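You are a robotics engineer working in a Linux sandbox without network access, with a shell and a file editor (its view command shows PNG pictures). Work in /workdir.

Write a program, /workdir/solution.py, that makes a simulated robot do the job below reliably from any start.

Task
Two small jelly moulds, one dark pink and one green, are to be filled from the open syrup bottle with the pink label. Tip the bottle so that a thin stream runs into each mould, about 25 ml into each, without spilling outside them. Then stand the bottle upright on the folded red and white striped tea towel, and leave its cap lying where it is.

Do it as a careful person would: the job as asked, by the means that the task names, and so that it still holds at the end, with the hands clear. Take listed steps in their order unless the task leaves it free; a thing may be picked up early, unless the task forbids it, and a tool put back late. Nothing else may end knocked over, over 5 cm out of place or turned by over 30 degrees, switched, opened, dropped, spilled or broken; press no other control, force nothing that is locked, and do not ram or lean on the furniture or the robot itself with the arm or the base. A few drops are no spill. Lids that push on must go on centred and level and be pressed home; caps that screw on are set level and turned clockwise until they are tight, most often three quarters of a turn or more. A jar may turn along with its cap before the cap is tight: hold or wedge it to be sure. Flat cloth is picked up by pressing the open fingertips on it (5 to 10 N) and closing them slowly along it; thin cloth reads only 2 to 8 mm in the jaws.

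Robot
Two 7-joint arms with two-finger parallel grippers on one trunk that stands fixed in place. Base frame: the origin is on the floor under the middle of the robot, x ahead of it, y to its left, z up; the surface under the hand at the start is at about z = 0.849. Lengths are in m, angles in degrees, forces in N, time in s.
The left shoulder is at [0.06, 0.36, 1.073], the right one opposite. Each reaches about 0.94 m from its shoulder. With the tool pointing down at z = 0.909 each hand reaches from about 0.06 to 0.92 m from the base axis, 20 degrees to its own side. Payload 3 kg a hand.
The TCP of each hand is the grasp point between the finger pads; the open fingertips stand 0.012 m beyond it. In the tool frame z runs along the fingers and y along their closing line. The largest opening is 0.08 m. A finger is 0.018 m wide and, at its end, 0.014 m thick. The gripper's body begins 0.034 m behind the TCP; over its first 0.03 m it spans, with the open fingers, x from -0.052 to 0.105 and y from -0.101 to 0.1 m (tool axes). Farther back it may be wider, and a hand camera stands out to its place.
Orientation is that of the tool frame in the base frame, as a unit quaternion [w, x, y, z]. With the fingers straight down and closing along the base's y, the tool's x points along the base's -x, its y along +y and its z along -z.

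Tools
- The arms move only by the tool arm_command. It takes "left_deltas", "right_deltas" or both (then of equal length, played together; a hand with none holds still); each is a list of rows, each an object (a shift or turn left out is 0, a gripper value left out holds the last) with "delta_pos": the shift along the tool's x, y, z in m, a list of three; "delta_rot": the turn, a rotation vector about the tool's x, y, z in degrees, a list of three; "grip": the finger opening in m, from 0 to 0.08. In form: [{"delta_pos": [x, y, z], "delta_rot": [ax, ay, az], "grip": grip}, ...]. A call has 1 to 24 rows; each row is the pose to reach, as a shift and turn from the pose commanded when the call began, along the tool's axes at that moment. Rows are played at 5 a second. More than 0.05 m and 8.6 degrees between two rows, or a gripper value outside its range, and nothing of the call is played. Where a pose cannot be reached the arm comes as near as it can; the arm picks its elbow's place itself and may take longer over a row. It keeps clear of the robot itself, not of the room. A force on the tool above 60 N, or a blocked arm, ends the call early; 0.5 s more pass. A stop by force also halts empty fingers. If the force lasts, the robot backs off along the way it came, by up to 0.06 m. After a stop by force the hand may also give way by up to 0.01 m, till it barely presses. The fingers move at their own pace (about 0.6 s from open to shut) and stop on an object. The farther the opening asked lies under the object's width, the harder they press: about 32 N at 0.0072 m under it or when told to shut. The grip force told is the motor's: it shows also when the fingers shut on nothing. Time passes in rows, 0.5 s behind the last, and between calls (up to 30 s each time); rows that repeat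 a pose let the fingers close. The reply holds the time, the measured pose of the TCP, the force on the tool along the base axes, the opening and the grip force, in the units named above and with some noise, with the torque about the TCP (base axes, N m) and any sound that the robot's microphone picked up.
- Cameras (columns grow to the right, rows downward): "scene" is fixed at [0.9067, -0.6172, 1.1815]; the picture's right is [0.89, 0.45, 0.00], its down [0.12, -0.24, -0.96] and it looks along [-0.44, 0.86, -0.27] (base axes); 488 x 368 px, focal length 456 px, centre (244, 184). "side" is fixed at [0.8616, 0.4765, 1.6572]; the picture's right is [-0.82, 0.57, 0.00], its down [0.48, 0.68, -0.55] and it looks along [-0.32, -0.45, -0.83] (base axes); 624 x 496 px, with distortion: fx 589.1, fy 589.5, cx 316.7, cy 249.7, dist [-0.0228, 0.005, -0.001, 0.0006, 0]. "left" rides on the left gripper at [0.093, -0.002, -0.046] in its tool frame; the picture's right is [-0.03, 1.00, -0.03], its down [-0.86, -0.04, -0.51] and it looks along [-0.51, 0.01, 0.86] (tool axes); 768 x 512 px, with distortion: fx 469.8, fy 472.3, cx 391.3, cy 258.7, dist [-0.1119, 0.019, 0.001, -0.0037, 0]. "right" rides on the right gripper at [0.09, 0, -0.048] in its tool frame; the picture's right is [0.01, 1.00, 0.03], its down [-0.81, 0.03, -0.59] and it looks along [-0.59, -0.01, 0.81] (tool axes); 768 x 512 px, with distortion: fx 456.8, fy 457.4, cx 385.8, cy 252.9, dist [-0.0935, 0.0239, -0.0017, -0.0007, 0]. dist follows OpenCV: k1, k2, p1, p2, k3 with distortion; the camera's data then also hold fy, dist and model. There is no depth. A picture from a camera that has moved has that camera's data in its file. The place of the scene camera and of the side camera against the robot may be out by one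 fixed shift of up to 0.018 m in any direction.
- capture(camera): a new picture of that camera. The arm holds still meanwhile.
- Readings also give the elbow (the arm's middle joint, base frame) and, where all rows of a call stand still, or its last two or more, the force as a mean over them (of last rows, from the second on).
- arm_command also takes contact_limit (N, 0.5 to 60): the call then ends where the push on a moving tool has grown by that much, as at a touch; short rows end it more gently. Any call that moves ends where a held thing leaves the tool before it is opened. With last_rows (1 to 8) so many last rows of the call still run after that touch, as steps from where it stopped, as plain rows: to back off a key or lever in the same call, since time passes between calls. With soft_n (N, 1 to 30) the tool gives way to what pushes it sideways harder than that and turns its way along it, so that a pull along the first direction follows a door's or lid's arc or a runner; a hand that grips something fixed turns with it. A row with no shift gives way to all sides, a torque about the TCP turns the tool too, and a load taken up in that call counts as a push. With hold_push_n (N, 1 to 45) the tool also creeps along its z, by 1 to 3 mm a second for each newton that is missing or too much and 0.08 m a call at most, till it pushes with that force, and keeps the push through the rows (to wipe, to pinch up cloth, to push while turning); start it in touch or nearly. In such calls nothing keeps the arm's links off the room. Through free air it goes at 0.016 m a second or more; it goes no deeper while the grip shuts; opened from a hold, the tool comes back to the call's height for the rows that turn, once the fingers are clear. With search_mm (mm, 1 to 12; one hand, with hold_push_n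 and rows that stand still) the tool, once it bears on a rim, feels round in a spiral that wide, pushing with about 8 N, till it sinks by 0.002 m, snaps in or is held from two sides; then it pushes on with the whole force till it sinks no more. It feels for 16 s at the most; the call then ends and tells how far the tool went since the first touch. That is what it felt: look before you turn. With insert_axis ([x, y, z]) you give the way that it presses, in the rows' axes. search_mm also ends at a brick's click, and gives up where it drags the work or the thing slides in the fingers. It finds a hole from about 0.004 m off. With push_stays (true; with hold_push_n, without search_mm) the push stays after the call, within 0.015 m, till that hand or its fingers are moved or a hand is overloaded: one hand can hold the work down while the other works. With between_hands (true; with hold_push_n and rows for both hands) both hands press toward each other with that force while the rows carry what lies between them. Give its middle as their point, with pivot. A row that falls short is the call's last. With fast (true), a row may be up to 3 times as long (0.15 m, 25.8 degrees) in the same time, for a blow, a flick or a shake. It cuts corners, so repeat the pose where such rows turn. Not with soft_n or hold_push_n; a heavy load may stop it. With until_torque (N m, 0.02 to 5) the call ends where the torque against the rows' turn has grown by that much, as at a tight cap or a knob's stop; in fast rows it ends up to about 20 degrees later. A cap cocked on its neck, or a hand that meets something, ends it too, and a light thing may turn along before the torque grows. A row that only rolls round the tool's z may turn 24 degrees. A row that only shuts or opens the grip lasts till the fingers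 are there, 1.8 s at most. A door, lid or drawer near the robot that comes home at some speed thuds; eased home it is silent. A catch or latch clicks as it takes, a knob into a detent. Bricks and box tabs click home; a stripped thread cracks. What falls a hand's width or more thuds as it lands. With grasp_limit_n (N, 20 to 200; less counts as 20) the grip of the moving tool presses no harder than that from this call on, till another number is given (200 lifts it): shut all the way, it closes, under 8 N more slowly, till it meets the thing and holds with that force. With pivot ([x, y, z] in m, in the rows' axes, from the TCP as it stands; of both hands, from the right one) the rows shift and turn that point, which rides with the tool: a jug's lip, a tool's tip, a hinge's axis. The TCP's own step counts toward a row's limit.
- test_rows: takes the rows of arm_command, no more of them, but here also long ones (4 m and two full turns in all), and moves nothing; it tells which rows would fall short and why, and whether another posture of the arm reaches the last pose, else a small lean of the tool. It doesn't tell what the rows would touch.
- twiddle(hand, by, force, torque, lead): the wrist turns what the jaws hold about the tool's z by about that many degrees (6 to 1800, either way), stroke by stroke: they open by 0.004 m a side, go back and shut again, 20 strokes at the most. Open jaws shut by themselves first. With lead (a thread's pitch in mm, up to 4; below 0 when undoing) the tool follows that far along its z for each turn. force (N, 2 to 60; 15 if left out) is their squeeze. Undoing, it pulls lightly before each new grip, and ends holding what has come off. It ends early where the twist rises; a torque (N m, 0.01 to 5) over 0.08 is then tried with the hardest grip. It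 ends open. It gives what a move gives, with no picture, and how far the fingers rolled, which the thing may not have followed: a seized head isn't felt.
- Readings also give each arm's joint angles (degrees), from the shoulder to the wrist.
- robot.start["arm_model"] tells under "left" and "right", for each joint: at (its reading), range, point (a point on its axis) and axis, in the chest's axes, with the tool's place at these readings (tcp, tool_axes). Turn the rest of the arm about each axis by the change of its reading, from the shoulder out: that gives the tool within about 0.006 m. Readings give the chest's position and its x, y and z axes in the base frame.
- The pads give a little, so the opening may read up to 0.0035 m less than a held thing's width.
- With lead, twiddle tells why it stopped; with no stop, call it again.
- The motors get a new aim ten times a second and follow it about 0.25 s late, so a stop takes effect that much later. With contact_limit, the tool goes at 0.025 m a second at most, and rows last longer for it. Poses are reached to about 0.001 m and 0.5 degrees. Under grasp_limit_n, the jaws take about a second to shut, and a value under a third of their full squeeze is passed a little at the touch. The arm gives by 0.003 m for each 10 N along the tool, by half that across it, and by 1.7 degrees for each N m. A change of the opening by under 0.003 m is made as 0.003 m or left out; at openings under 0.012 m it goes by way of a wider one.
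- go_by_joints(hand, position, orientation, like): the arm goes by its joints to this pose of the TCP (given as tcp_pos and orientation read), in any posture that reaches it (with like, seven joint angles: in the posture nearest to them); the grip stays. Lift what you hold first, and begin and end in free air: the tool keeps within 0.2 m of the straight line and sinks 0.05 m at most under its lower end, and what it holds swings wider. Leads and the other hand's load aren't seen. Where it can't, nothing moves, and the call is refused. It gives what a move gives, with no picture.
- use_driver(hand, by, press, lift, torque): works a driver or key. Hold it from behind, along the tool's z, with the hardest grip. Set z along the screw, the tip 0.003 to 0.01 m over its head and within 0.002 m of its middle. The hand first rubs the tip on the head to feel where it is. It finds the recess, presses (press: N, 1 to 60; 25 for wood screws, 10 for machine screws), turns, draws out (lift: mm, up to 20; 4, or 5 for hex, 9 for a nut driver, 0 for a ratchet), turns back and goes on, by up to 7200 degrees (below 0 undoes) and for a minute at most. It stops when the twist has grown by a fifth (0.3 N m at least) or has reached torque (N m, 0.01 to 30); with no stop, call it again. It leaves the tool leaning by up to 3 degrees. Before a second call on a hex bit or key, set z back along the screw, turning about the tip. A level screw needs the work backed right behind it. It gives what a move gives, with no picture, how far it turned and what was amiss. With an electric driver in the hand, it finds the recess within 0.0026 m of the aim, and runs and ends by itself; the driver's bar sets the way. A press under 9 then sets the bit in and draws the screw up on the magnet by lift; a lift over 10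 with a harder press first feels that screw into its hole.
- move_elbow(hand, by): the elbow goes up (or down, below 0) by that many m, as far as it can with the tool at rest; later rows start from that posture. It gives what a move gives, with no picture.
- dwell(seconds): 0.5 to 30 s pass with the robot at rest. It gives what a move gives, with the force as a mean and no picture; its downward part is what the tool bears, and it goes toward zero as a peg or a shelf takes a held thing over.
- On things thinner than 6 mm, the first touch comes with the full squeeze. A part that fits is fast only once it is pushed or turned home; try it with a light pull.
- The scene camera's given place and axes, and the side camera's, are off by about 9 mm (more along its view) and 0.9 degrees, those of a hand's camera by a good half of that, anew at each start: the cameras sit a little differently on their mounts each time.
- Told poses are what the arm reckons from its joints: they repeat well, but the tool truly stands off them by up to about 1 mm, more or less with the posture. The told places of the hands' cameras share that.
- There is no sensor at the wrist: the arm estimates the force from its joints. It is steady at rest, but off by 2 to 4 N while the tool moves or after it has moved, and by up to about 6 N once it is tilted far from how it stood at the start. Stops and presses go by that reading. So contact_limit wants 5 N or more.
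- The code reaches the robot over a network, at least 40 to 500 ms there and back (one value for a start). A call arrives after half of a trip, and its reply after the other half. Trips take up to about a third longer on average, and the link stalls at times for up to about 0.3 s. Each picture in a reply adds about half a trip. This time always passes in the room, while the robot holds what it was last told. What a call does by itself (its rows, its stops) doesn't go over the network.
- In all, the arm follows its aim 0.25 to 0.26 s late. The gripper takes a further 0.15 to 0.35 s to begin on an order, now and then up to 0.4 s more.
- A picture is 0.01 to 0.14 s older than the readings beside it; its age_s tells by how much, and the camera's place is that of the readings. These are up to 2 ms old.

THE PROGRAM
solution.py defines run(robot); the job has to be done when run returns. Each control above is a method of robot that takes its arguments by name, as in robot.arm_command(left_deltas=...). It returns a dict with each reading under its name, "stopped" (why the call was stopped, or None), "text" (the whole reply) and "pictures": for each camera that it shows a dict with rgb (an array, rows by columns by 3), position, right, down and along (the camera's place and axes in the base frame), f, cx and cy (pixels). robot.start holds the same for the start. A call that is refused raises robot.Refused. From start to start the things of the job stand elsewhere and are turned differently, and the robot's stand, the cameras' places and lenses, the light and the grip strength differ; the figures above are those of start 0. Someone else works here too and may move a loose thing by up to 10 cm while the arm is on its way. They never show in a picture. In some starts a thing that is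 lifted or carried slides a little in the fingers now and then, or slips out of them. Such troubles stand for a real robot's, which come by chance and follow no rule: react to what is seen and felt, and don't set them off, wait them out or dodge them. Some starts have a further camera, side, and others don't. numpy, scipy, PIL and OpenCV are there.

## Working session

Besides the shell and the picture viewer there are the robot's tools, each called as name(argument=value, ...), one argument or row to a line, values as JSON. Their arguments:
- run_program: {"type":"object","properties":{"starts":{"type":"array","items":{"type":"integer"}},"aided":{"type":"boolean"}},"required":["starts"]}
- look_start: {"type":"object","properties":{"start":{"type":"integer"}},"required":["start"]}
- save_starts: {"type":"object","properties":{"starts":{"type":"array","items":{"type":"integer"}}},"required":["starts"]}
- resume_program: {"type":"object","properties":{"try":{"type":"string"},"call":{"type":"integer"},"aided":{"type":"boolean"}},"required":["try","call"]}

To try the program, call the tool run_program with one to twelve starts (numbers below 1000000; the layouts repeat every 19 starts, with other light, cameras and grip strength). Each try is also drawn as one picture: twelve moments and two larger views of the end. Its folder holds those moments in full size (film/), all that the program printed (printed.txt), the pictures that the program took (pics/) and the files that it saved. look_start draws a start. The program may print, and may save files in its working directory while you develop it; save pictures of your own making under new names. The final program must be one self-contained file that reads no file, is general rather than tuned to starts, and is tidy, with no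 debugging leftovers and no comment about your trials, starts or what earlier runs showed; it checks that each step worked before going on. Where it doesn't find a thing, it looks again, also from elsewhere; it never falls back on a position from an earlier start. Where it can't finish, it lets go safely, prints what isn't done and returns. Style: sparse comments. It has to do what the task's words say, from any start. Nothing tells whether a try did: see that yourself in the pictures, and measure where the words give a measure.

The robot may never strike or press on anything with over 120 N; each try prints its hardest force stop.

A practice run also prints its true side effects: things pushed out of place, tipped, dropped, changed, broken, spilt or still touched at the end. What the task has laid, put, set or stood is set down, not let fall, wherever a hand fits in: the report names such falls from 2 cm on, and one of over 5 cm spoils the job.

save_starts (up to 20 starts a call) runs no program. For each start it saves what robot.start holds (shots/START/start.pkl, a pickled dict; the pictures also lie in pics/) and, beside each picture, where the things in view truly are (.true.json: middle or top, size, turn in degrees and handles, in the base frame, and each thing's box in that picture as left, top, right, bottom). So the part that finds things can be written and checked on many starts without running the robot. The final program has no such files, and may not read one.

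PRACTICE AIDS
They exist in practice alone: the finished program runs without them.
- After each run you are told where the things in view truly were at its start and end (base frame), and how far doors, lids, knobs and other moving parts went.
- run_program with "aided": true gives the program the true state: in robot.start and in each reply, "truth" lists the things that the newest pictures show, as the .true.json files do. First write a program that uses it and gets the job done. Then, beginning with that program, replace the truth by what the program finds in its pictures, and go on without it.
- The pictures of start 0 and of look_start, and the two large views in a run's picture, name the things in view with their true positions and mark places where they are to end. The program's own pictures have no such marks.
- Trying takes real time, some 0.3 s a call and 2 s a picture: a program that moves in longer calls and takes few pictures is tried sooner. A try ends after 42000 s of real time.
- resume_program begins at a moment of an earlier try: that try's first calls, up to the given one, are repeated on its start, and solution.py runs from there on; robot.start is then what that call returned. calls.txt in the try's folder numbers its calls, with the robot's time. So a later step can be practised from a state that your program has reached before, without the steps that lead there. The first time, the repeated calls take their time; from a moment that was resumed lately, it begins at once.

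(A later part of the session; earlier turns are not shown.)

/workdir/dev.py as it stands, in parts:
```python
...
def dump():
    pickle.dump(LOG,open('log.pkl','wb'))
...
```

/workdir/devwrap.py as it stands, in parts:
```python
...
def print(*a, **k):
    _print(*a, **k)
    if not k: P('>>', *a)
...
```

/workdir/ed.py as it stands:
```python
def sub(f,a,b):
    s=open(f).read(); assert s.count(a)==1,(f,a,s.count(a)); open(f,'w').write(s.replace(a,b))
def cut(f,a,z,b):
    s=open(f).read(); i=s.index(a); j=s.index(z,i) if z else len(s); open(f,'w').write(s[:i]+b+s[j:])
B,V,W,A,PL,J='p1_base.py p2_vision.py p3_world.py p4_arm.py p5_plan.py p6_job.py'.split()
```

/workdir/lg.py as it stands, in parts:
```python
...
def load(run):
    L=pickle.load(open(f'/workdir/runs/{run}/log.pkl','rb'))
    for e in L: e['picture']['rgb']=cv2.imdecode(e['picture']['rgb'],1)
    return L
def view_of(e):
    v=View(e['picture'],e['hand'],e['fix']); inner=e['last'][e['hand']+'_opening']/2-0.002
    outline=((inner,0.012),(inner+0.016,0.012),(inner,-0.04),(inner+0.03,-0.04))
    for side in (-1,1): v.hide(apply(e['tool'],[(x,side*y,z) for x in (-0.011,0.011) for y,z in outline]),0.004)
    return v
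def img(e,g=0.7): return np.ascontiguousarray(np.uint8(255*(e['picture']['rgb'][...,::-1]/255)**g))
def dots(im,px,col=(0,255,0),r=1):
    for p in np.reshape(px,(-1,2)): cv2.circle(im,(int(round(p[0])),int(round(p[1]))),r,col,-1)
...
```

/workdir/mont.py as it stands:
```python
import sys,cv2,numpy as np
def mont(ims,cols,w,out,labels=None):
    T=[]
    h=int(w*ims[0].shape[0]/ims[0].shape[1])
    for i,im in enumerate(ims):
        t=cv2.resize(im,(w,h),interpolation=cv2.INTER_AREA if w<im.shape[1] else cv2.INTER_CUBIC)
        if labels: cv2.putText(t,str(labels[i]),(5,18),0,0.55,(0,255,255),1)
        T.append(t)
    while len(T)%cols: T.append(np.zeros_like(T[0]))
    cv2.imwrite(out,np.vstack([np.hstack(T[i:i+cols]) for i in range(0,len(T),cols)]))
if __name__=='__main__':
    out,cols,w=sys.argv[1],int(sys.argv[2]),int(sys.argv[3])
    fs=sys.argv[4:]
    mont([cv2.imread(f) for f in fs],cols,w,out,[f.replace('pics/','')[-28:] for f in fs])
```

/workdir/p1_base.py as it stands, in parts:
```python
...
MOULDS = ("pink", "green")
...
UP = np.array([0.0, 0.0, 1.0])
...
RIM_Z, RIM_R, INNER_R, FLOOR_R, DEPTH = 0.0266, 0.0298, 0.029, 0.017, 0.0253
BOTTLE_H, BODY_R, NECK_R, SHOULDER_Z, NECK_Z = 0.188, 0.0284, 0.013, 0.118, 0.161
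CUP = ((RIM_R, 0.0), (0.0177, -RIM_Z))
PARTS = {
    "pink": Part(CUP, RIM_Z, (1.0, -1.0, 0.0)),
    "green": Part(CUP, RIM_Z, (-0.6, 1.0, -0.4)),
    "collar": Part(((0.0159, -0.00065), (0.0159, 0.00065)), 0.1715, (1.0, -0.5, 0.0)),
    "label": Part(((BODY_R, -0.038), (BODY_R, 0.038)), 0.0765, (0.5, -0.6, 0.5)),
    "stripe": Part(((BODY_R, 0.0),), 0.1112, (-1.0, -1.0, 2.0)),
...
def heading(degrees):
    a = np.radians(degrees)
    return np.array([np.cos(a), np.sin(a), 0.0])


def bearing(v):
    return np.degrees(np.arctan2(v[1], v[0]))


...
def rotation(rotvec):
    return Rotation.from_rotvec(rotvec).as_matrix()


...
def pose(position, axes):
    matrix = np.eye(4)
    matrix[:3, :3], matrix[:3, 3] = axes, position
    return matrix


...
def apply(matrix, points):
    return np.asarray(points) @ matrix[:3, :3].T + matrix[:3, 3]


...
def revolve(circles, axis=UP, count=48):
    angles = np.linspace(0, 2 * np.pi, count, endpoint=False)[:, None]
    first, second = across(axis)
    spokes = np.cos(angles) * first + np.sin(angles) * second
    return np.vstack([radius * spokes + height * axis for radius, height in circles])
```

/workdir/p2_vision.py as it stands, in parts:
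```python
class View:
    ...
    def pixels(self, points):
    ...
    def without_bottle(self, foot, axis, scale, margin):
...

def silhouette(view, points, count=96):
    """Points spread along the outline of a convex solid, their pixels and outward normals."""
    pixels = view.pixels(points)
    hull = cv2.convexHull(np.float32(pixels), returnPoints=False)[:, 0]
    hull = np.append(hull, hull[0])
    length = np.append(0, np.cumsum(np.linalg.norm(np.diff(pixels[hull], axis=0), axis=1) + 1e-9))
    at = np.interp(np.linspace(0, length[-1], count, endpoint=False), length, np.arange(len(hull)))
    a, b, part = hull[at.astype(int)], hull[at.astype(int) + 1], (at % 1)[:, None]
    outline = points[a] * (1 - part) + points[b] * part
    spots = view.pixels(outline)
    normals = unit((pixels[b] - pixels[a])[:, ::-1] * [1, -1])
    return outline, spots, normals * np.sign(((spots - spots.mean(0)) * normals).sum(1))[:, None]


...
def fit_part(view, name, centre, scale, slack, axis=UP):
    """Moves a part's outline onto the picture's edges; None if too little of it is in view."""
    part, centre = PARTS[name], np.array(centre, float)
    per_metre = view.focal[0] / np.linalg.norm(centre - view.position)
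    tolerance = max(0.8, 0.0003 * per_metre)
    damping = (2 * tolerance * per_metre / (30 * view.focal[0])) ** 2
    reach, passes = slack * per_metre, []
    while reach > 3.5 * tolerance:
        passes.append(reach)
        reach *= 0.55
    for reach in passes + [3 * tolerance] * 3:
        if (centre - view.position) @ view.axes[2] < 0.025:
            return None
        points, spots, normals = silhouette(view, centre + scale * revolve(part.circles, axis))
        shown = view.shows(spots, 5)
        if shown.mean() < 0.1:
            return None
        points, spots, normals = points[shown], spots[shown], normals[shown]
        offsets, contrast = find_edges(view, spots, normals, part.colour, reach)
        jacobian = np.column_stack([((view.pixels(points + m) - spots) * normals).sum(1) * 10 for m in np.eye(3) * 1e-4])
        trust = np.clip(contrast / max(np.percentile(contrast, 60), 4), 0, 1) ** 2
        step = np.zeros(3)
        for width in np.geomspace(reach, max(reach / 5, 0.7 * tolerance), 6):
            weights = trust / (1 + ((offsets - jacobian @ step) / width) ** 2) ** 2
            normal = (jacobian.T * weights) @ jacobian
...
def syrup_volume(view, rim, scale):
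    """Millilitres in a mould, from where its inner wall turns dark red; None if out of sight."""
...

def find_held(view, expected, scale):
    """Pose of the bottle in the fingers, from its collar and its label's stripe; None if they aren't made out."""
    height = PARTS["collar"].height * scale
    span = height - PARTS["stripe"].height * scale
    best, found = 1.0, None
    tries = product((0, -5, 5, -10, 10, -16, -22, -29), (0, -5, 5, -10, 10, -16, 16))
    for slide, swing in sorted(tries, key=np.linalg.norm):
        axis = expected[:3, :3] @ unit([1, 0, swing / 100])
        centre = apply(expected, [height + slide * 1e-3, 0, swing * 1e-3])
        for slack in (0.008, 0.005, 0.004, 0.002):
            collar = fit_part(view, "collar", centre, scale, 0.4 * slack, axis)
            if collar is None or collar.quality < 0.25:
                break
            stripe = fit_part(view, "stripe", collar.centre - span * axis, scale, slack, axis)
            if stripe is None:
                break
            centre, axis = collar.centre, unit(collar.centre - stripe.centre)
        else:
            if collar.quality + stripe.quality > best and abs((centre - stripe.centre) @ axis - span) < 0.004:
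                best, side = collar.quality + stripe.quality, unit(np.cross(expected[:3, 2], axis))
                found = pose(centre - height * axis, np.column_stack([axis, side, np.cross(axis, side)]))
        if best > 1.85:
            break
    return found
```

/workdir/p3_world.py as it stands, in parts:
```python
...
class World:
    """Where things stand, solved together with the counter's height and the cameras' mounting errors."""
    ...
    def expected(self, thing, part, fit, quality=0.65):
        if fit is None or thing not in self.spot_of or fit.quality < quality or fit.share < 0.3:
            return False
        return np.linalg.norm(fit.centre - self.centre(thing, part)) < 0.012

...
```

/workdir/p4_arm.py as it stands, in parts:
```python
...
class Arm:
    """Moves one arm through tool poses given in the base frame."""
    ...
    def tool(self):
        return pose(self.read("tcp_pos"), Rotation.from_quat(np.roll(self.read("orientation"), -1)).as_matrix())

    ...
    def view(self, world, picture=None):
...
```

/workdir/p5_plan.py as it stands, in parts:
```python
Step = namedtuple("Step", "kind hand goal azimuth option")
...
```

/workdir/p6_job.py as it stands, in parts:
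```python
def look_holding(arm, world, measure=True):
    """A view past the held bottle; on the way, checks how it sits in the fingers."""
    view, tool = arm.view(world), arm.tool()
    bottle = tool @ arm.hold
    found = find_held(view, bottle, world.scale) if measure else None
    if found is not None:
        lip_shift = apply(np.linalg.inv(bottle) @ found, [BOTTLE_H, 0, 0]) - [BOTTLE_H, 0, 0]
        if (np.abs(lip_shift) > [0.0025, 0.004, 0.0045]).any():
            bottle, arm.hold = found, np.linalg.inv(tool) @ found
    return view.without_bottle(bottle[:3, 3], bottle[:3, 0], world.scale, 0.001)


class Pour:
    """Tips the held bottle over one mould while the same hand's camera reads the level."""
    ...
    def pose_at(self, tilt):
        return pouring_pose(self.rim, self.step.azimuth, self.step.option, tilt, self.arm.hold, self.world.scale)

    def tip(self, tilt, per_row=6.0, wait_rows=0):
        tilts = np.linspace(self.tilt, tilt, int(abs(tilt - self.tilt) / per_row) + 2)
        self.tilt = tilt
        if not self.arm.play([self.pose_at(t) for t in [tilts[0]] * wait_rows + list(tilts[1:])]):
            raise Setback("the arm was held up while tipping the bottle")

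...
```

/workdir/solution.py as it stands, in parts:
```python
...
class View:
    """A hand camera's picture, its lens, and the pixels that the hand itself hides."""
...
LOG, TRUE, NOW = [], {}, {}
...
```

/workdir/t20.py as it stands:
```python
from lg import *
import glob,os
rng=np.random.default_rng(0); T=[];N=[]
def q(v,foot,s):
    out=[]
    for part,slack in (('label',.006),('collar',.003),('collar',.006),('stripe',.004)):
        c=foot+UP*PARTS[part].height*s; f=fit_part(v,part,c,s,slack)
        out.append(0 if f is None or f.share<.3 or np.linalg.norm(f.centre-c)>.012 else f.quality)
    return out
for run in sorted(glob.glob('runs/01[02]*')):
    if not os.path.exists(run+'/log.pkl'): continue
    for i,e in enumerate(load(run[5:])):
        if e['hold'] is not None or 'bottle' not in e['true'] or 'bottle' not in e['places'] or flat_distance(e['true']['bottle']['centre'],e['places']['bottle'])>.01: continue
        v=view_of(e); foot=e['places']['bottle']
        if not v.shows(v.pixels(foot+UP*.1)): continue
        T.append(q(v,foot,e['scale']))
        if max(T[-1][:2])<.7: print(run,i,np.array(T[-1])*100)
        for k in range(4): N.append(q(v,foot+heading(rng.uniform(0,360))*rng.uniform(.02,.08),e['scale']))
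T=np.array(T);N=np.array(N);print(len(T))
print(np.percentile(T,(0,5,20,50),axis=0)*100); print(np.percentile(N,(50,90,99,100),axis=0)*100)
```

View /workdir/v/a.png

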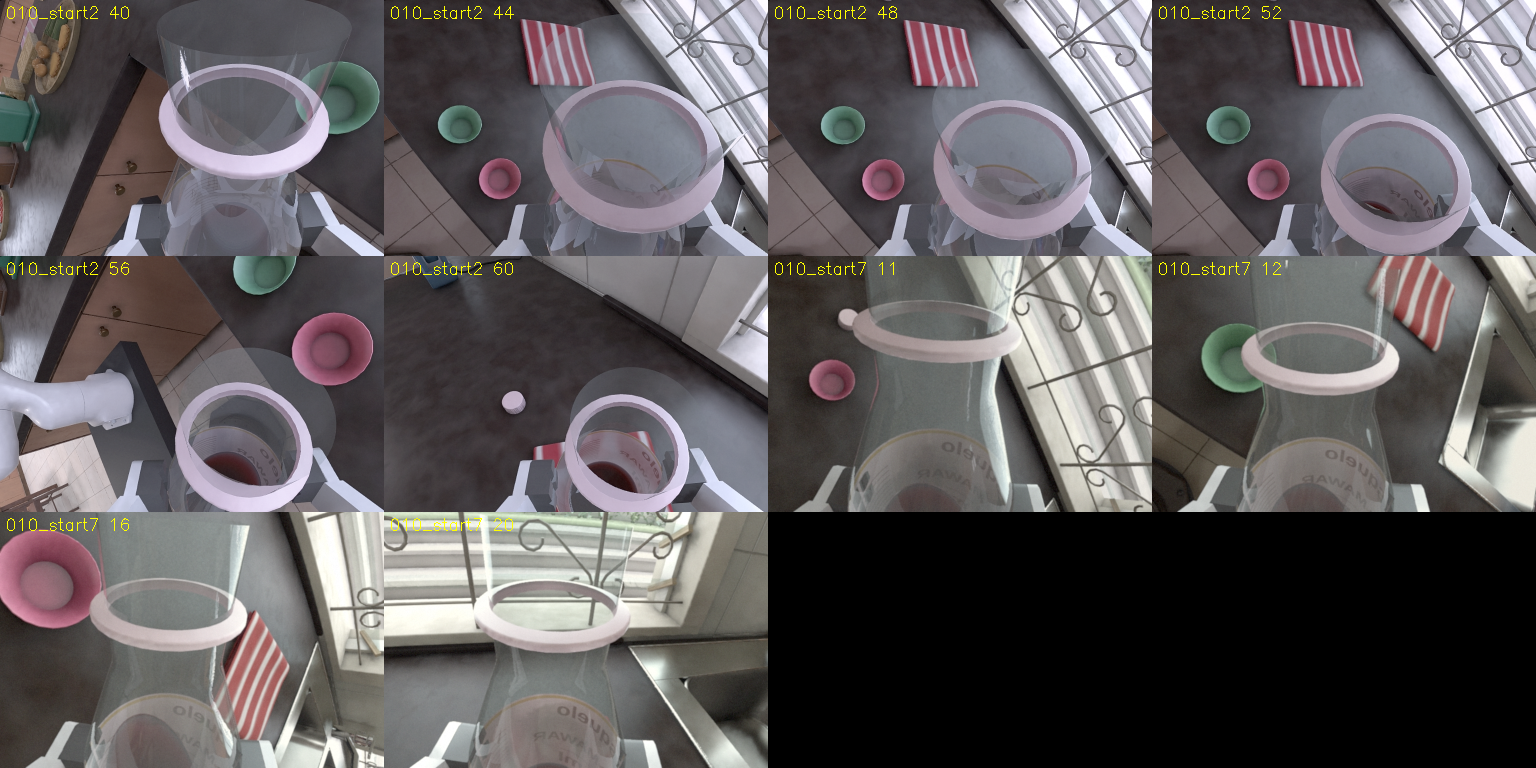

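```bash
cd /workdir && python3 - <<'EOF'
from ed import *
cut(V,"def find_held(",None,'''def find_held(view, expected, scale):
    """Pose of the bottle in the fingers, from its label's stripe and its collar; None if they aren't made out."""
    low, high = (PARTS[part].height * scale for part in ("stripe", "collar"))
    for swing, aside, slide in product((0, -6, 6, -12, 12, -18, 18), (0, -6, 6), (0, -6, -12, 6, -18, -24)):
        axes = expected[:3, :3] @ rotation([0, np.radians(swing), 0])
        stripe = fit_part(view, "stripe", apply(expected, [low + slide / 1e3, 0, aside / 1e3]), scale, 0.004, axes[:, 0])
        if stripe is None or stripe.quality < 0.65:
            continue
        found = pose(stripe.centre - low * axes[:, 0], axes)
        if np.linalg.norm((found - expected)[:3, 3]) < 0.0025:
            return expected
        centre = apply(found, [high, 0, 0])
        collar = fit_part(view, "collar", centre, scale, 0.003, axes[:, 0])
        if collar and collar.quality > (0.6 if swing else 0.3) and np.linalg.norm(collar.centre - centre) < 0.0042:
            return found
    return None
''')
sub(V,"        if shown.mean() < 0.1:\n","        if shown.sum() < 8:\n")
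sub(V,"        points, spots, normals = silhouette(view, centre + scale * revolve(part.circles, axis))\n","        points, spots, normals = silhouette(view, centre + scale * revolve(part.circles, axis), count)\n")
sub(V,"def silhouette(view, points, count=96):","def silhouette(view, points, count):")
sub(V,"    reach, passes = slack * per_metre, []\n","    count = int(np.clip(1.6 * part.circles[0][0] * per_metre, 96, 240))\n    reach, passes = slack * per_metre, []\n")
cut(J,"    if found is not None:\n        lip_shift","    return view.without",'''    if found is not None:
        bottle, arm.hold = found, np.linalg.inv(tool) @ found
''')
sub(B,"0.1715, (1.0, -0.5, 0.0))","0.1715, (2.0, -1.6, 0.0))")
EOF
python3 t20.py | tail -9; python3 - <<'EOF'
from lg import *
import glob,os,time
for run in sorted(glob.glob('runs/01[023]*')):
    if not os.path.exists(run+'/log.pkl'): continue
    h=None; out=[]; n=0; T=0
    for i,e in enumerate(load(run[5:])):
        if e['hold'] is None: h=None; continue
        if h is None: h=h0=e['hold']
        if (e['tool']@h)[2,0]<0.3: continue
        b=e['tool']@h; t=time.time(); f=find_held(view_of(e),b,e['scale']); T=max(T,time.time()-t); n+=1
        if f is None: out.append(f'#{i} NONE')
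        elif f is not b: h=np.linalg.inv(e['tool'])@f; out.append(f'#{i} {apply(h,-h0[:3,3])*1000} {np.degrees(h[2,0]):.0f}')
    if n: print(run[5:],n,round(T,2),*out)
EOF
```

```text
250
[[  0.    0.    0.    0. ]
 [ 50.4   3.1  14.    0. ]
 [ 77.1  26.5  90.2   0. ]
 [ 89.6 100.  100.   13.5]]
[[ 4.2  9.4  4.2  8.3]
 [12.5 24.  24.  21.5]
 [28.4 36.5 34.4 29.2]
 [36.5 67.7 66.7 37.5]]
010_start14 13 0.03 #17 [-2.1  0.1  1.4] -0
010_start18 9 0.02
010_start2 52 0.9 #20 [-2.2 -0.5  1.3] -0 #39 [-8.7 -0.   6.3] 0 #40 NONE #41 NONE #42 NONE #43 NONE #44 [-10.5  -0.4   6.7] -12 #45 [-18.8  -0.2  10.6] -18 #52 [-21.9  -0.   12.6] -18 #53 [-27.1  -0.5  13.6] -18 #59 [-32.1  -0.8  14.8] -18
010_start4 9 0.02
010_start6 9 0.02
010_start7 13 0.04 #11 [-6.7  0.2  3.5] -0 #12 [-13.4  -0.5   4.2] 0
010_start8 9 0.02
012_start20 9 0.02
012_start21 9 0.02
012_start26 9 0.96 #11 [-5.8  0.6  0.3] -0 #21 NONE
012_start30 9 0.02
012_start31 9 0.02
012_start32 16 0.03
013_start21 15 0.02
013_start31 9 0.02
```

```bash
cd /workdir && cat > gz.py <<'EOF'
from lg import *
from scipy.optimize import brentq
def vol(h,s): r=FLOOR_R+(INNER_R-FLOOR_R)*h/DEPTH; return 1e6*s**3*np.pi*h/3*(FLOOR_R**2+FLOOR_R*r+r*r)
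def gauge(e,hold=None,name=None,draw=False):
    v=view_of(e); s=e['scale']; n=name or e['step'][2]; hold=e['hold'] if hold is None else hold
    if hold is not None: b=e['tool']@hold; v=v.without_bottle(b[:3,3],b[:3,0],s,.001)
    rim=e['places'][n]+UP*RIM_Z*s; f=fit_part(v,n,rim,s,.004)
    if f is None: return None,None,None
    V=syrup_volume(v,f.centre,s); im=None
    if draw:
        im=img(e); px=v.pixels(f.centre+s*revolve(CUP[:1])); lo=np.int32(np.maximum(px.min(0)-10,0)); hi=np.int32(np.minimum(px.max(0)+10,[768,512]))
        k=400/max(hi-lo); im=cv2.warpAffine(im,np.float32([[k,0,-k*lo[0]],[0,k,-k*lo[1]]]),(400,400),flags=cv2.INTER_CUBIC)
        dots(im,(px-lo)*k,(255,0,0))
        if V:
            h=brentq(lambda h:vol(h,s)-V,0,.03); dots(im,(v.pixels(f.centre+s*revolve([(FLOOR_R+(INNER_R-FLOOR_R)*h/DEPTH,h-DEPTH)]))-lo)*k,(0,255,255))
    return V,f,im
if __name__=='__main__':
  ims=[];lab=[]; D={}
  for run,show in (('013_start21',(18,19,47,49,36,37,44,46)),('013_start31',(26,28,29,43))):
    L=load(run); h=L[8]['hold']; rows=[]
    for i,e in enumerate(L):
        if e['hold'] is None or e['step'][0]!='pour': continue
        V,f,im=gauge(e,h,draw=i in show); tilt=np.degrees(np.arccos((e['tool']@h)[2,0]))
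        rows.append((i,e['last']['clock'],tilt,V or 0))
        if V or f is None or f.quality<.8: print(f"#{i} {e['last']['clock']:.1f} {tilt:.1f} {V and round(V,1)} q{f and f.quality:.2f}",end=' | ')
        if i in show: ims.append(im); lab.append(f'{i} {V:.1f}')
    print(); D[run]=np.array(rows)
  pickle.dump(D,open('pours.pkl','wb')); mont(ims,4,400,'v/a.png',lab)
EOF
python3 gz.py
```

```text
#18 71.1 93.5 1.0 q1.00 | #19 72.8 94.0 8.5 q1.00 | #20 80.5 45.0 14.7 q1.00 | #35 122.3 95.5 5.3 q1.00 | #36 123.9 95.8 13.4 q1.00 | #37 130.3 46.1 21.7 q0.99 | #38 133.2 60.9 22.1 q1.00 | #39 137.1 88.4 21.7 q0.98 | #40 138.8 89.4 21.3 q1.00 | #41 140.5 90.8 21.7 q1.00 | #42 142.2 92.3 21.7 q1.00 | #43 143.8 93.7 22.1 q1.00 | #44 145.6 95.2 21.7 q1.00 | #45 147.2 96.8 25.4 q1.00 | #46 152.8 42.2 32.1 q1.00 | #47 162.4 47.3 16.1 q1.00 | #48 165.7 65.6 16.4 q1.00 | #49 169.3 103.5 22.5 q0.94 | #50 177.3 44.9 37.0 q1.00 | #51 187.1 50.5 39.7 q1.00 | 
#24 64.0 95.9 3.9 q1.00 | #25 65.0 95.9 8.8 q1.00 | #26 66.0 96.3 12.8 q1.00 | #27 66.9 96.3 16.2 q1.00 | #28 67.9 96.3 19.6 q1.00 | #29 72.5 49.8 25.9 q1.00 | #37 89.6 98.4 3.1 q0.93 | #38 90.6 98.9 6.7 q0.94 | #39 91.5 98.9 10.5 q0.97 | #40 92.5 98.9 13.1 q0.94 | #41 93.5 99.4 16.2 q0.94 | #42 94.5 99.4 18.5 q0.94 | #43 95.5 99.4 20.7 q0.91 | #44 100.5 50.1 22.9 q1.00 | 
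```

View /workdir/v/a.png

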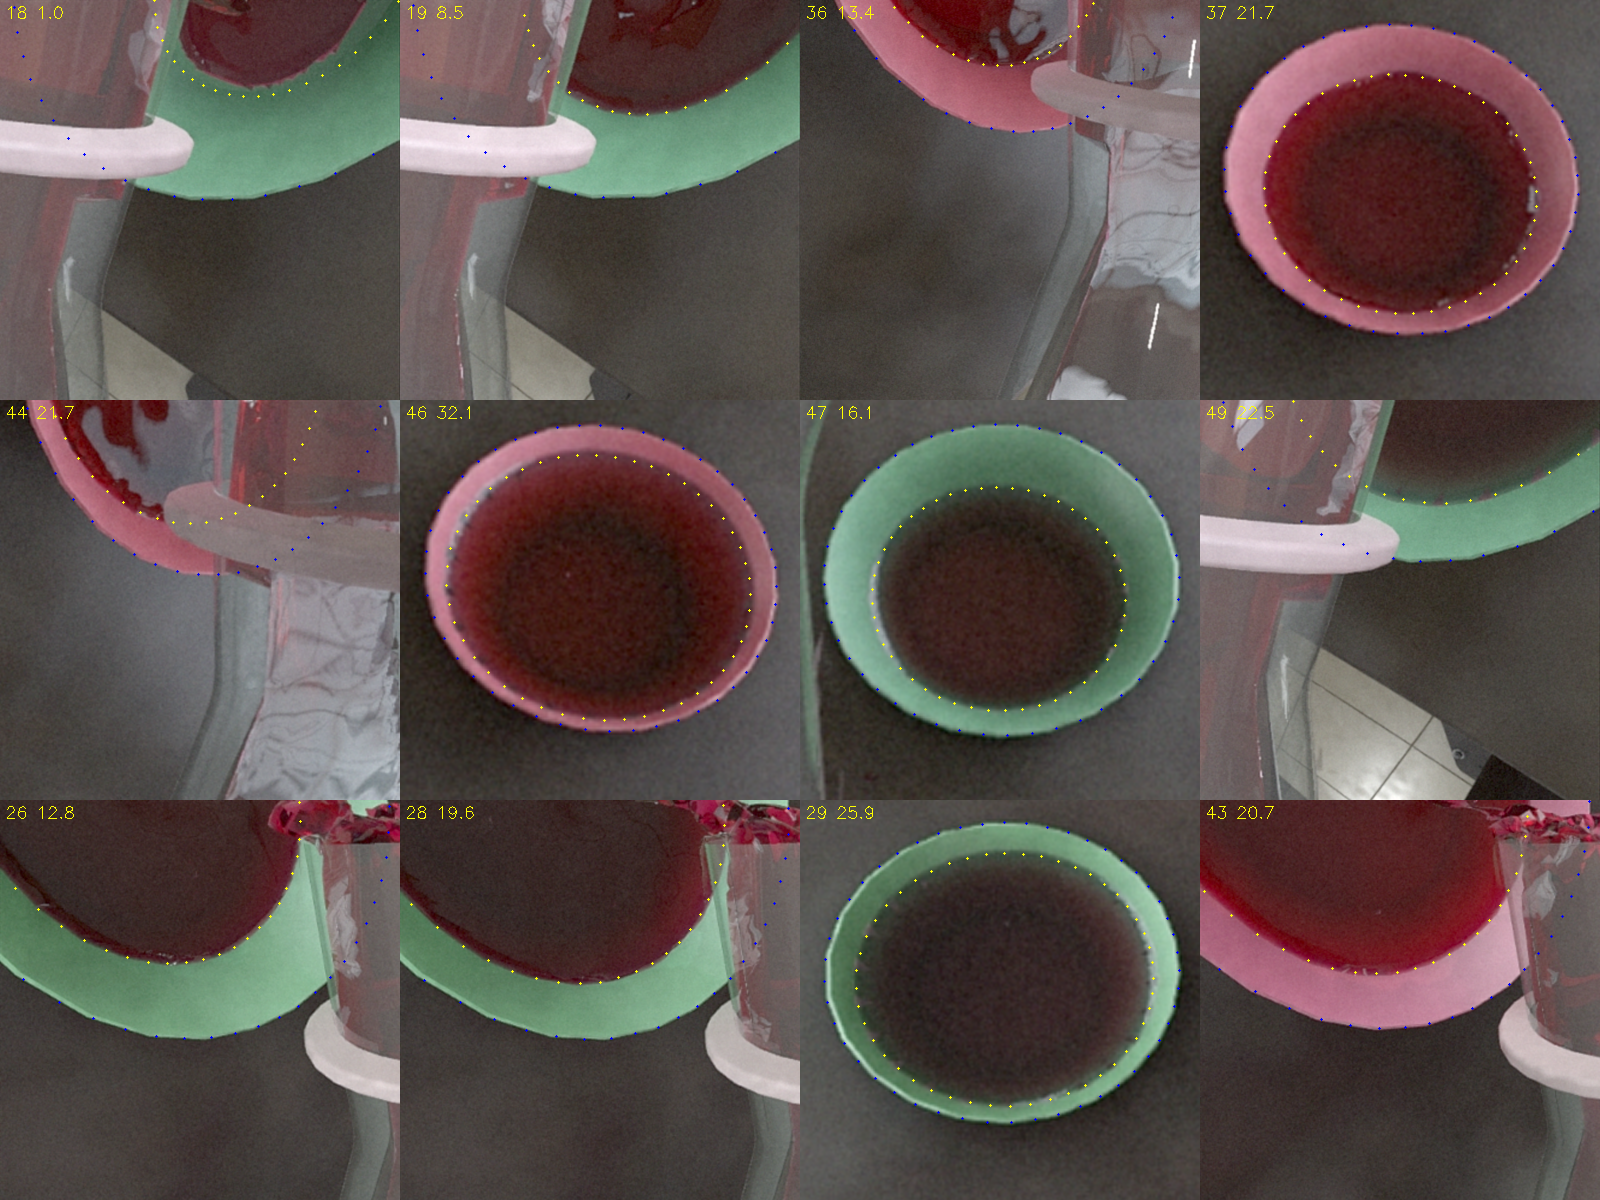

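```bash
cd /workdir && python3 - <<'EOF'
from gz import *
ims=[];lab=[]
for run,idx in (('013_start31',(29,30,44,45,46,47)),('013_start21',(20,21,37,46,47,50,51,52,54))):
    L=load(run); h=L[8]['hold']
    for i in idx:
        for n in MOULDS:
            e=L[i]; V,f,im=gauge(e,h if e['hold'] is not None else None,n,False)
            if V and f.share>.5 and f.quality>.6:
                V,f,im=gauge(e,h if e['hold'] is not None else None,n,True)
                print(run,i,n,round(e['last']['clock']),round(V,1),round(f.share,2)); ims.append(im); lab.append(f'{run[-2:]} #{i} {V:.1f}')
mont(ims,6,260,'v/a.png',lab)
EOF
ls runs/003* runs/004* | head -40; cat runs/004*/printed.txt | cut -c1-100 | tail -30
```

```text
013_start31 29 green 72 25.9 1.0
013_start31 44 pink 100 22.9 1.0
013_start31 46 pink 112 23.2 0.9
013_start31 47 pink 123 22.5 1.0
013_start31 47 green 123 26.3 1.0
013_start21 20 green 80 14.7 1.0
013_start21 37 pink 130 21.7 1.0
013_start21 46 pink 153 32.1 1.0
013_start21 46 green 153 16.8 0.94
013_start21 47 green 162 16.1 0.96
013_start21 50 pink 177 26.9 0.58
013_start21 50 green 177 37.0 1.0
013_start21 51 green 187 39.7 0.57
runs/003_start5:
calls.txt
film
film.png
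log.pkl
pics
printed.txt
solution.py

runs/004_start5:
calls.txt
film
film.png
log.pkl
pics
printed.txt
solution.py
92 [(116.8, -1.48), (118.5, -1.48), (119.8, -1.48), (121.1, -1.49), (122.7, -1.47), (124.0, -1.46), 
94 [(134.5, 1.11), (136.1, 1.14), (137.4, 1.18), (138.7, 1.18), (140.3, 1.19), (141.6, 1.21), (142.9
96 [(152.2, 0.96), (154.0, 1.03), (155.3, 1.08), (156.6, 1.08), (158.3, 1.07), (159.6, 1.08), (160.9
98 [(170.1, -1.22), (171.8, -1.21), (173.1, -1.2), (174.4, -1.2), (176.0, -1.21), (177.3, -1.2), (17
```

View /workdir/v/a.png

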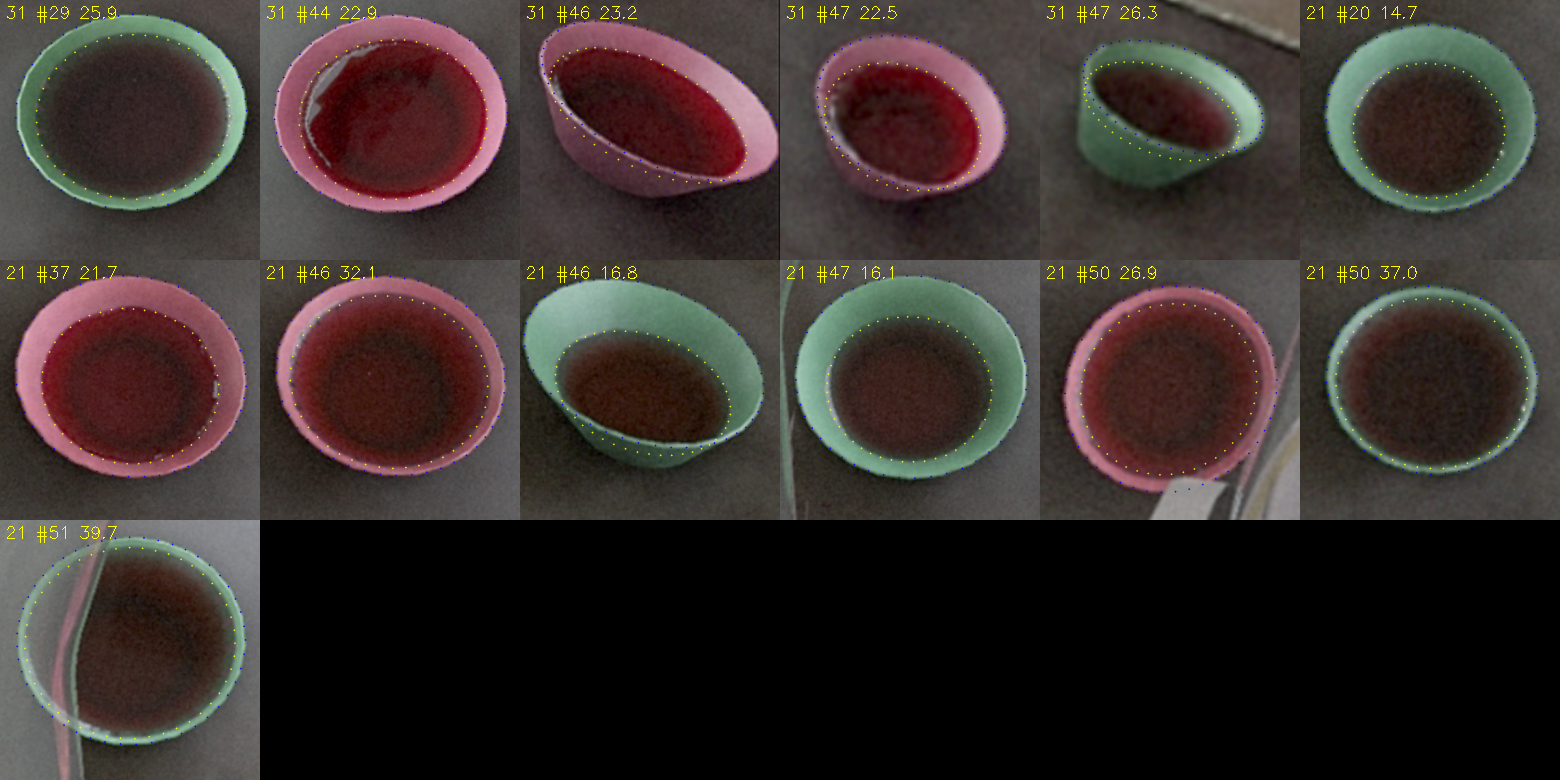

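```bash
cd /workdir && tail -3 runs/013_start31/calls.txt; cat p1_base.py p2_vision.py p3_world.py p4_arm.py > solution.py; cat >> solution.py <<'EOF'
import pickle
def run(robot):
    arm=Arm(robot,'right') if 'arm_model' in robot.start else None
    print(list(robot.start))
EOF
python3 - <<'EOF'
from lg import *
ims=[];lab=[]
for run,idx in (('013_start31',(4,5,47)),('013_start21',(4,5,54))):
    L=load(run)
    for i in idx:
        e=L[i]; v=view_of(e); s=e['scale']; foot=e['places']['bottle']; 
        c=v.pixels(foot+UP*.02); k=500/(v.focal[0]/np.linalg.norm(foot-v.position)*.09)
        im=cv2.warpAffine(img(e,.5),np.float32([[k,0,250-k*c[0]],[0,k,250-k*c[1]]]),(500,500),flags=cv2.INTER_CUBIC)
        d=heading(bearing(v.position-foot))
        dots(im,(v.pixels([foot+d*BODY_R*s+UP*h for h in np.arange(0,.041,.01)])-c)*k+250,(0,255,255),2); ims.append(im); lab.append(f'{run} {i}')
mont(ims,3,500,'v/a.png',lab)
EOF
```

```text
114 124.1 s arm_command
115 127.5 s arm_command
116 130.5 s arm_command
```

View /workdir/v/a.png

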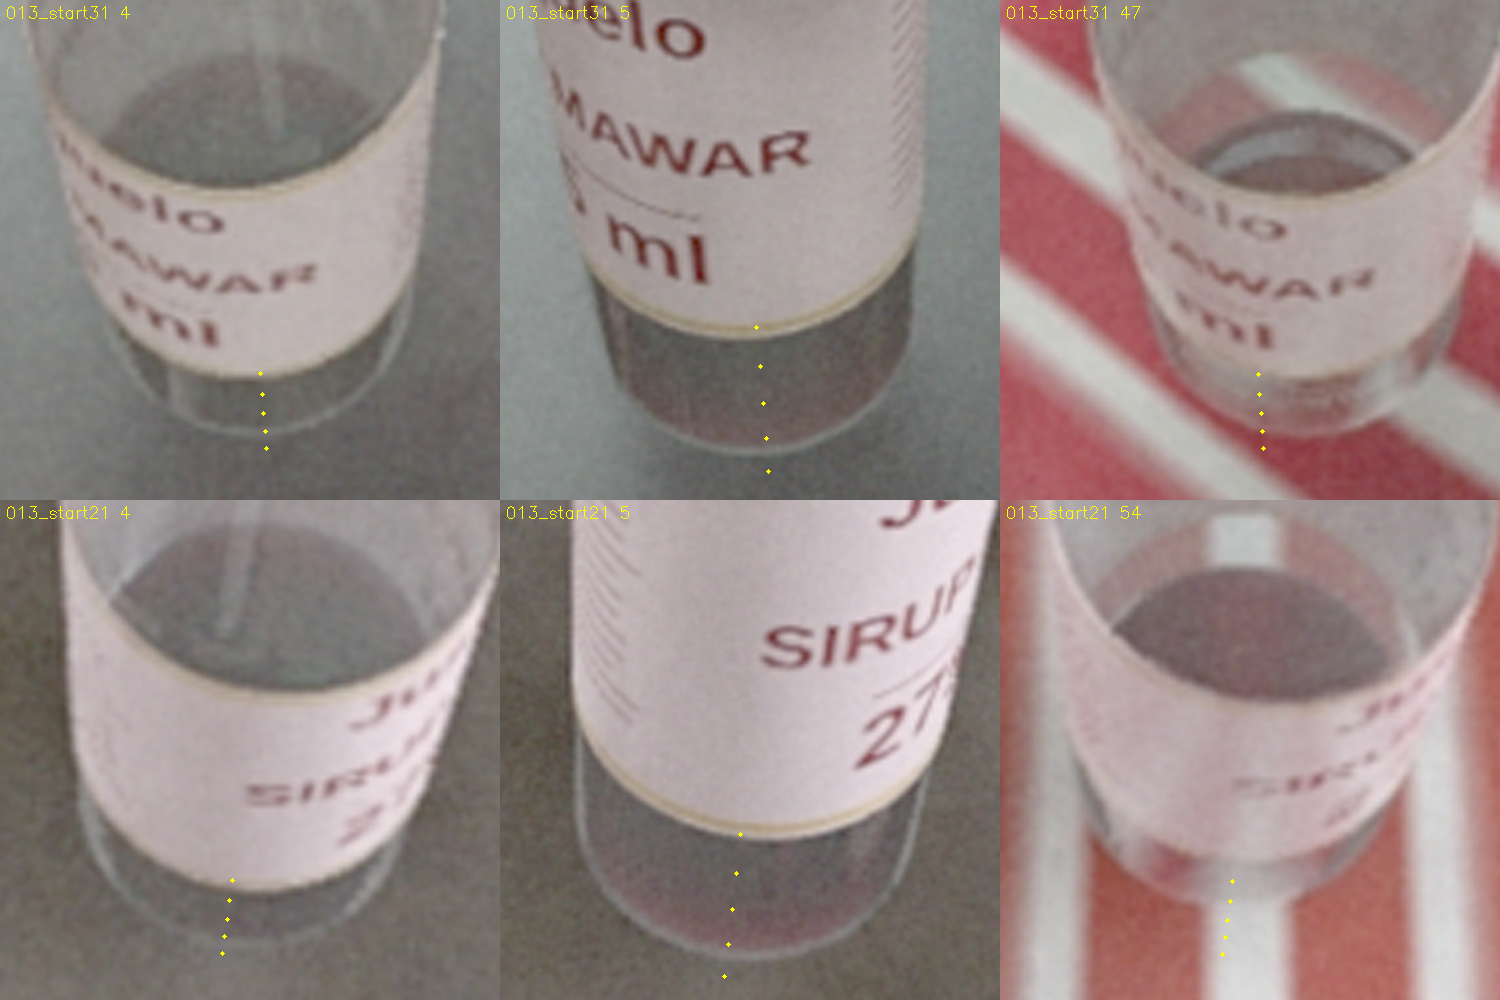

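```bash
cd /workdir && cat t10.py; python3 - <<'EOF'
import pickle
for r in ('003','004'):
    L=pickle.load(open(f'/workdir/runs/{r}_start5/log.pkl','rb')); print(len(L), type(L[0]), L[0].keys() if isinstance(L[0],dict) else [type(x) for x in L[0]])
EOF
```

```text
exec(open('p1_base.py').read()+open('p2_vision.py').read())
import pickle,time
np.set_printoptions(precision=1,suppress=True,linewidth=200)
x=np.load('x5.npy'); d=pickle.load(open('shots/5/start.pkl','rb')); v0=View(d['pictures']['left'],'left',np.zeros(6))
tool0=pose(d['left_tcp_pos'],Rotation.from_quat(d['left_orientation'],scalar_first=True).as_matrix()); mount=np.linalg.inv(pose(v0.position,v0.axes.T))@tool0
for run in ('003_start5','004_start5'):
  for t,c,r in pickle.load(open(f'runs/{run}/log.pkl','rb')):
    if run[2]=='3' and t in (79,81,83,84,86,87,88,89): continue
    t0=time.time(); v=View(r['pictures'][c],c,x[:6]*(c=='left')); o=''
    if c=='left':
        tool=pose(v.told_position,v.told_axes.T)@mount
        b=find_held(v,tool@pose([-0.105,0,0.001],np.eye(3)),1.); h=np.linalg.inv(tool)@b
        o=(apply(h,[0.1715,0,0])*1000,np.degrees(h[1:3,0]))
        for part in (BODY,COLLAR,NECK): v.hide(b[:3,3]+revolve(part,b[:3,0]),0.001)
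    f=fit_part(v,'pink',[0.6548,0.0848,0.8946],1,0.004 if c=='left' else 0.01)
    print(t,c,(f.centre-[0.6548,0.0848,0.8946])*1000,round(f.quality,2),round(f.share,2),'V',np.round(syrup_volume(v,f.centre,1) or -1,1),*o,round(time.time()-t0,2),end=' | ' if c=='right' else '\n')
print(r['taken'])
30 <class 'tuple'> [<class 'int'>, <class 'str'>, <class 'dict'>]
26 <class 'tuple'> [<class 'str'>, <class 'str'>, <class 'dict'>]
```

```bash
cd /workdir && python3 - <<'EOF'
from lg import *
x=np.load('x5.npy'); ims=[];lab=[]
for run in ('003_start5','004_start5'):
  for t,c,r in pickle.load(open(f'runs/{run}/log.pkl','rb')):
    if c!='right': continue
    v=View(r['pictures'][c],c,np.zeros(6)); f=fit_part(v,'pink',[0.6548,0.0848,0.8946],1,0.01); V=syrup_volume(v,f.centre,1)
    if not V: continue
    px=v.pixels(f.centre); k=240/(v.focal[0]/np.linalg.norm(f.centre-v.position)*.07)
    ims.append(cv2.warpAffine(np.uint8(255*(r['pictures'][c]['rgb'][...,::-1]/255)**.7),np.float32([[k,0,120-k*px[0]],[0,k,120-k*px[1]]]),(240,240),flags=cv2.INTER_CUBIC)); lab.append(f'{run[2]} {t} {V:.1f}')
mont(ims,6,240,'v/a.png',lab); print(lab)
EOF
grep -n "def run" -A32 runs/004_start5/solution.py | cut -c1-170 | tail -24
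```

```text
['3 92 0.9', '3 end 1.8', '4 92 0 2.2', '4 92 3 2.2', '4 92 11 2.0', '4 94 0 6.4', '4 94 3 15.1', '4 94 11 22.9', '4 96 0 28.7', '4 96 3 36.9', '4 96 11 37.9', '4 98 0 38.4', '4 98 3 38.4', '4 98 11 37.9', '4 end 38.4']
119:def run(robot):
120-    L=Arm(robot,'left')
121-    m=np.array([0.655,0.084,0.896]);H=0.188;GH=0.105
122-    try:
123-        az=-70;beta=-35
124-        R=side_frame(az,0); dr=heading(az+beta); lip=R.T@(UP*(H-GH)+dr*0.012+heading(az)*0.001)
125-        def pose(t):
126-            Rt=turn(np.cross(UP,dr),t)@R
127-            h=max(H*np.cos(np.radians(t))+0.016*np.sin(np.radians(t))-0.015,0.025)
128-            return m+UP*h-dr*0.005-Rt@lip,Rt
129-        last=92
130-        for t in [92,94,96,98]:
131-            L.play([pose(x) for x in np.linspace(last,t,3)[1:]]); last=t
132-            f=[]
133-            for i in range(12):
134-                L.r=robot.dwell(seconds=0.7); f.append((L.r['clock'],L.r['left_mean force'][2]))
135-                if i in (0,3,11): snap(robot,'right',f'{t} {i}');snap(robot,'left',f'{t} {i}')
136-            print(t,f)
137-        L.play([pose(t) for t in range(95,39,-5)])
138-        snap(robot,'right','end');snap(robot,'left','end')
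139-    finally: dump()
```

View /workdir/v/a.png

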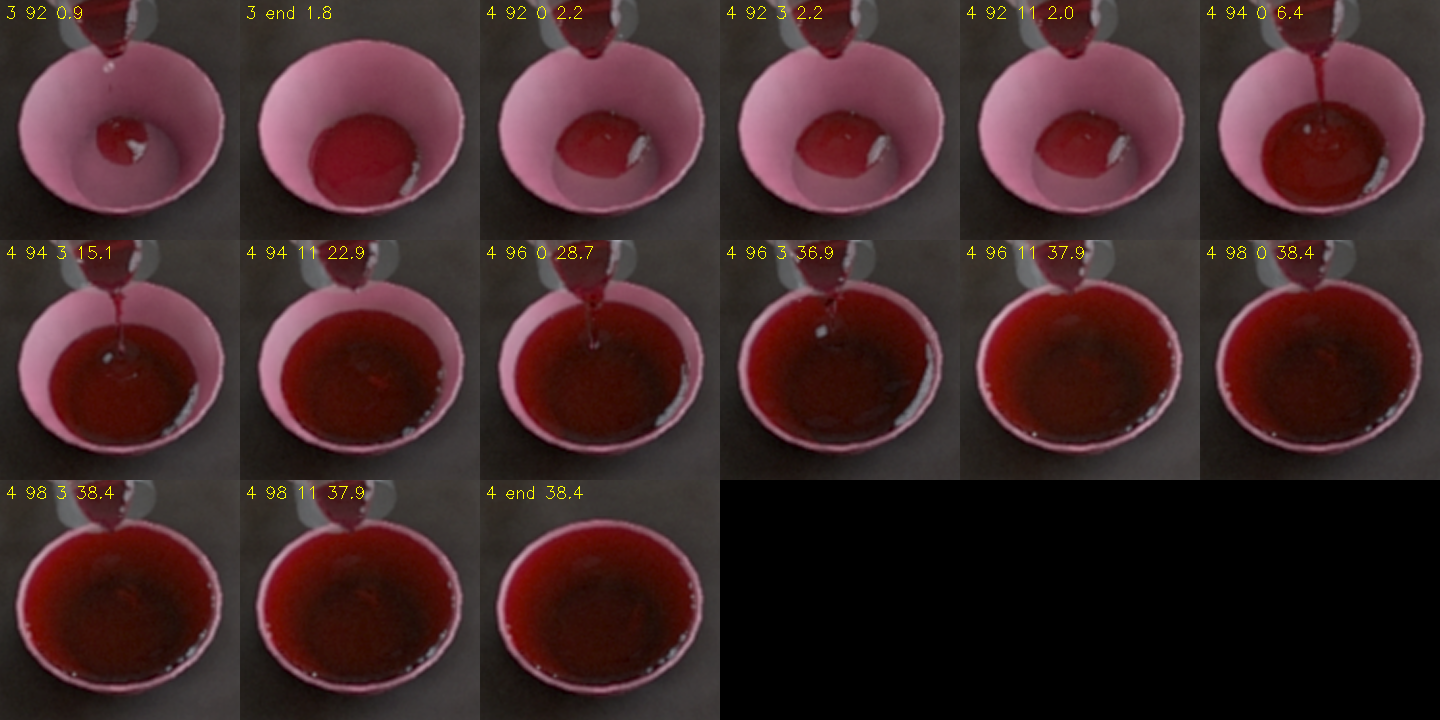

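```bash
cd /workdir && python3 - <<'EOF'
from lg import *
e=load('013_start31')[28]; print(e['n'],e['step']); del e['picture']; pickle.dump(e,open('/workdir/e28.pkl','wb'))
EOF
cat p1_base.py p2_vision.py p3_world.py p4_arm.py p5_plan.py p6_job.py > solution.py; python3 - <<'EOF'
import pickle,base64
e=pickle.load(open('/workdir/e28.pkl','rb')); d=pickle.load(open('/workdir/shots/31/start.pkl','rb'))
for h in list(d['pictures']):
    d['pictures'][h]['rgb']=d['pictures'][h]['rgb'][:12,:12]
open('/workdir/solution.py','a').write(f'''
import pickle,base64,types,time
E,D=pickle.loads(base64.b64decode({base64.b64encode(pickle.dumps((e,d)))!r}))
def run(robot):
    e=E; arm=Arm(types.SimpleNamespace(start=D),'right'); arm.robot=robot; arm.reading=e['last']; arm.hold=e['hold']
    w=World(); w.table=e['table']; w.scale=e['scale']; w.fixes['right']=e['fix']; w.spot_of['green']=0; w.spots=e['places']['green'][None,:2]
    p=Pour(arm,w,Step(*e['step'])); p.tilt=96.23; arm.aim=p.pose_at(p.tilt); LOG=[]
    def snap(n):
        for k in range(n):
            pic=dict(robot.capture(camera='right')['pictures']['right']); pic['rgb']=cv2.imencode('.png',pic['rgb'])[1]
            LOG.append(dict(e,picture=pic,last=dict(e['last'],clock=arm.reading['clock']),tool=arm.tool())); time.sleep(0.15)
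    p.tip(90.7,7,2); snap(4); p.tip(85); snap(2); p.tip(74); snap(2); p.tip(62); snap(1); p.tip(50); snap(2)
    pickle.dump(LOG,open('log.pkl','wb'))
''')
EOF
```

```text
63 ('pour', 'right', 'green', -135, 46)
```

resume_program(
  try="013_start31",
  call=63,
  aided=true,
)

```text
start 31: the program ran to its end; ended at 77 s after 16 calls; force stops 0; side effects: rose syrup bottle tipped; rose syrup bottle is still touched; picture: runs/014_start31/film.png
truly, at the start (base frame, m): table rose syrup bottle middle [0.515, -0.35, 0.953], turned 134.0 degrees; pink jelly mould middle [0.522, -0.575, 0.874], turned -99.0 degrees; green jelly mould middle [0.284, -0.724, 0.874], turned 178.0 degrees; folded tea towel middle [0.73, -0.479, 0.868]
truly, at the end (base frame, m): table rose syrup bottle middle [0.282, -0.63, 0.989], turned 66.0 degrees; pink jelly mould middle [0.522, -0.575, 0.874], turned -99.0 degrees; green jelly mould middle [0.284, -0.724, 0.874], turned 178.0 degrees; folded tea towel middle [0.73, -0.479, 0.868]; scale pan middle [0.735, 0.601, 1.049], slid to 0.002 (shut 0.0, open 0.024)
truly, parts that move: scale pan slides from 0 (shut) to 24 (open) mm: 2 at the start, 2 to 2 on the way, 2 at the end
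```

```bash
cd /workdir; python3 - <<'EOF'
from gz import *
ims=[];lab=[]
for i,e in enumerate([load('013_start31')[28]]+load('014_start31')):
    V,f,im=gauge(e,draw=True); ims.append(im); lab.append(f"{e['last']['clock']:.1f} {np.degrees(np.arccos((e['tool']@e['hold'])[2,0])):.0f} {V:.1f}")
mont(ims,6,260,'v/a.png',lab); print(lab)
EOF
```

```text
['67.9 96 19.6', '69.3 91 21.7', '69.3 91 21.4', '69.3 91 22.1', '69.3 91 22.1', '71.4 85 22.5', '71.4 85 22.5', '73.1 74 26.7', '73.1 74 26.7', '74.9 62 25.9', '76.5 50 25.9', '76.5 50 25.9']
```

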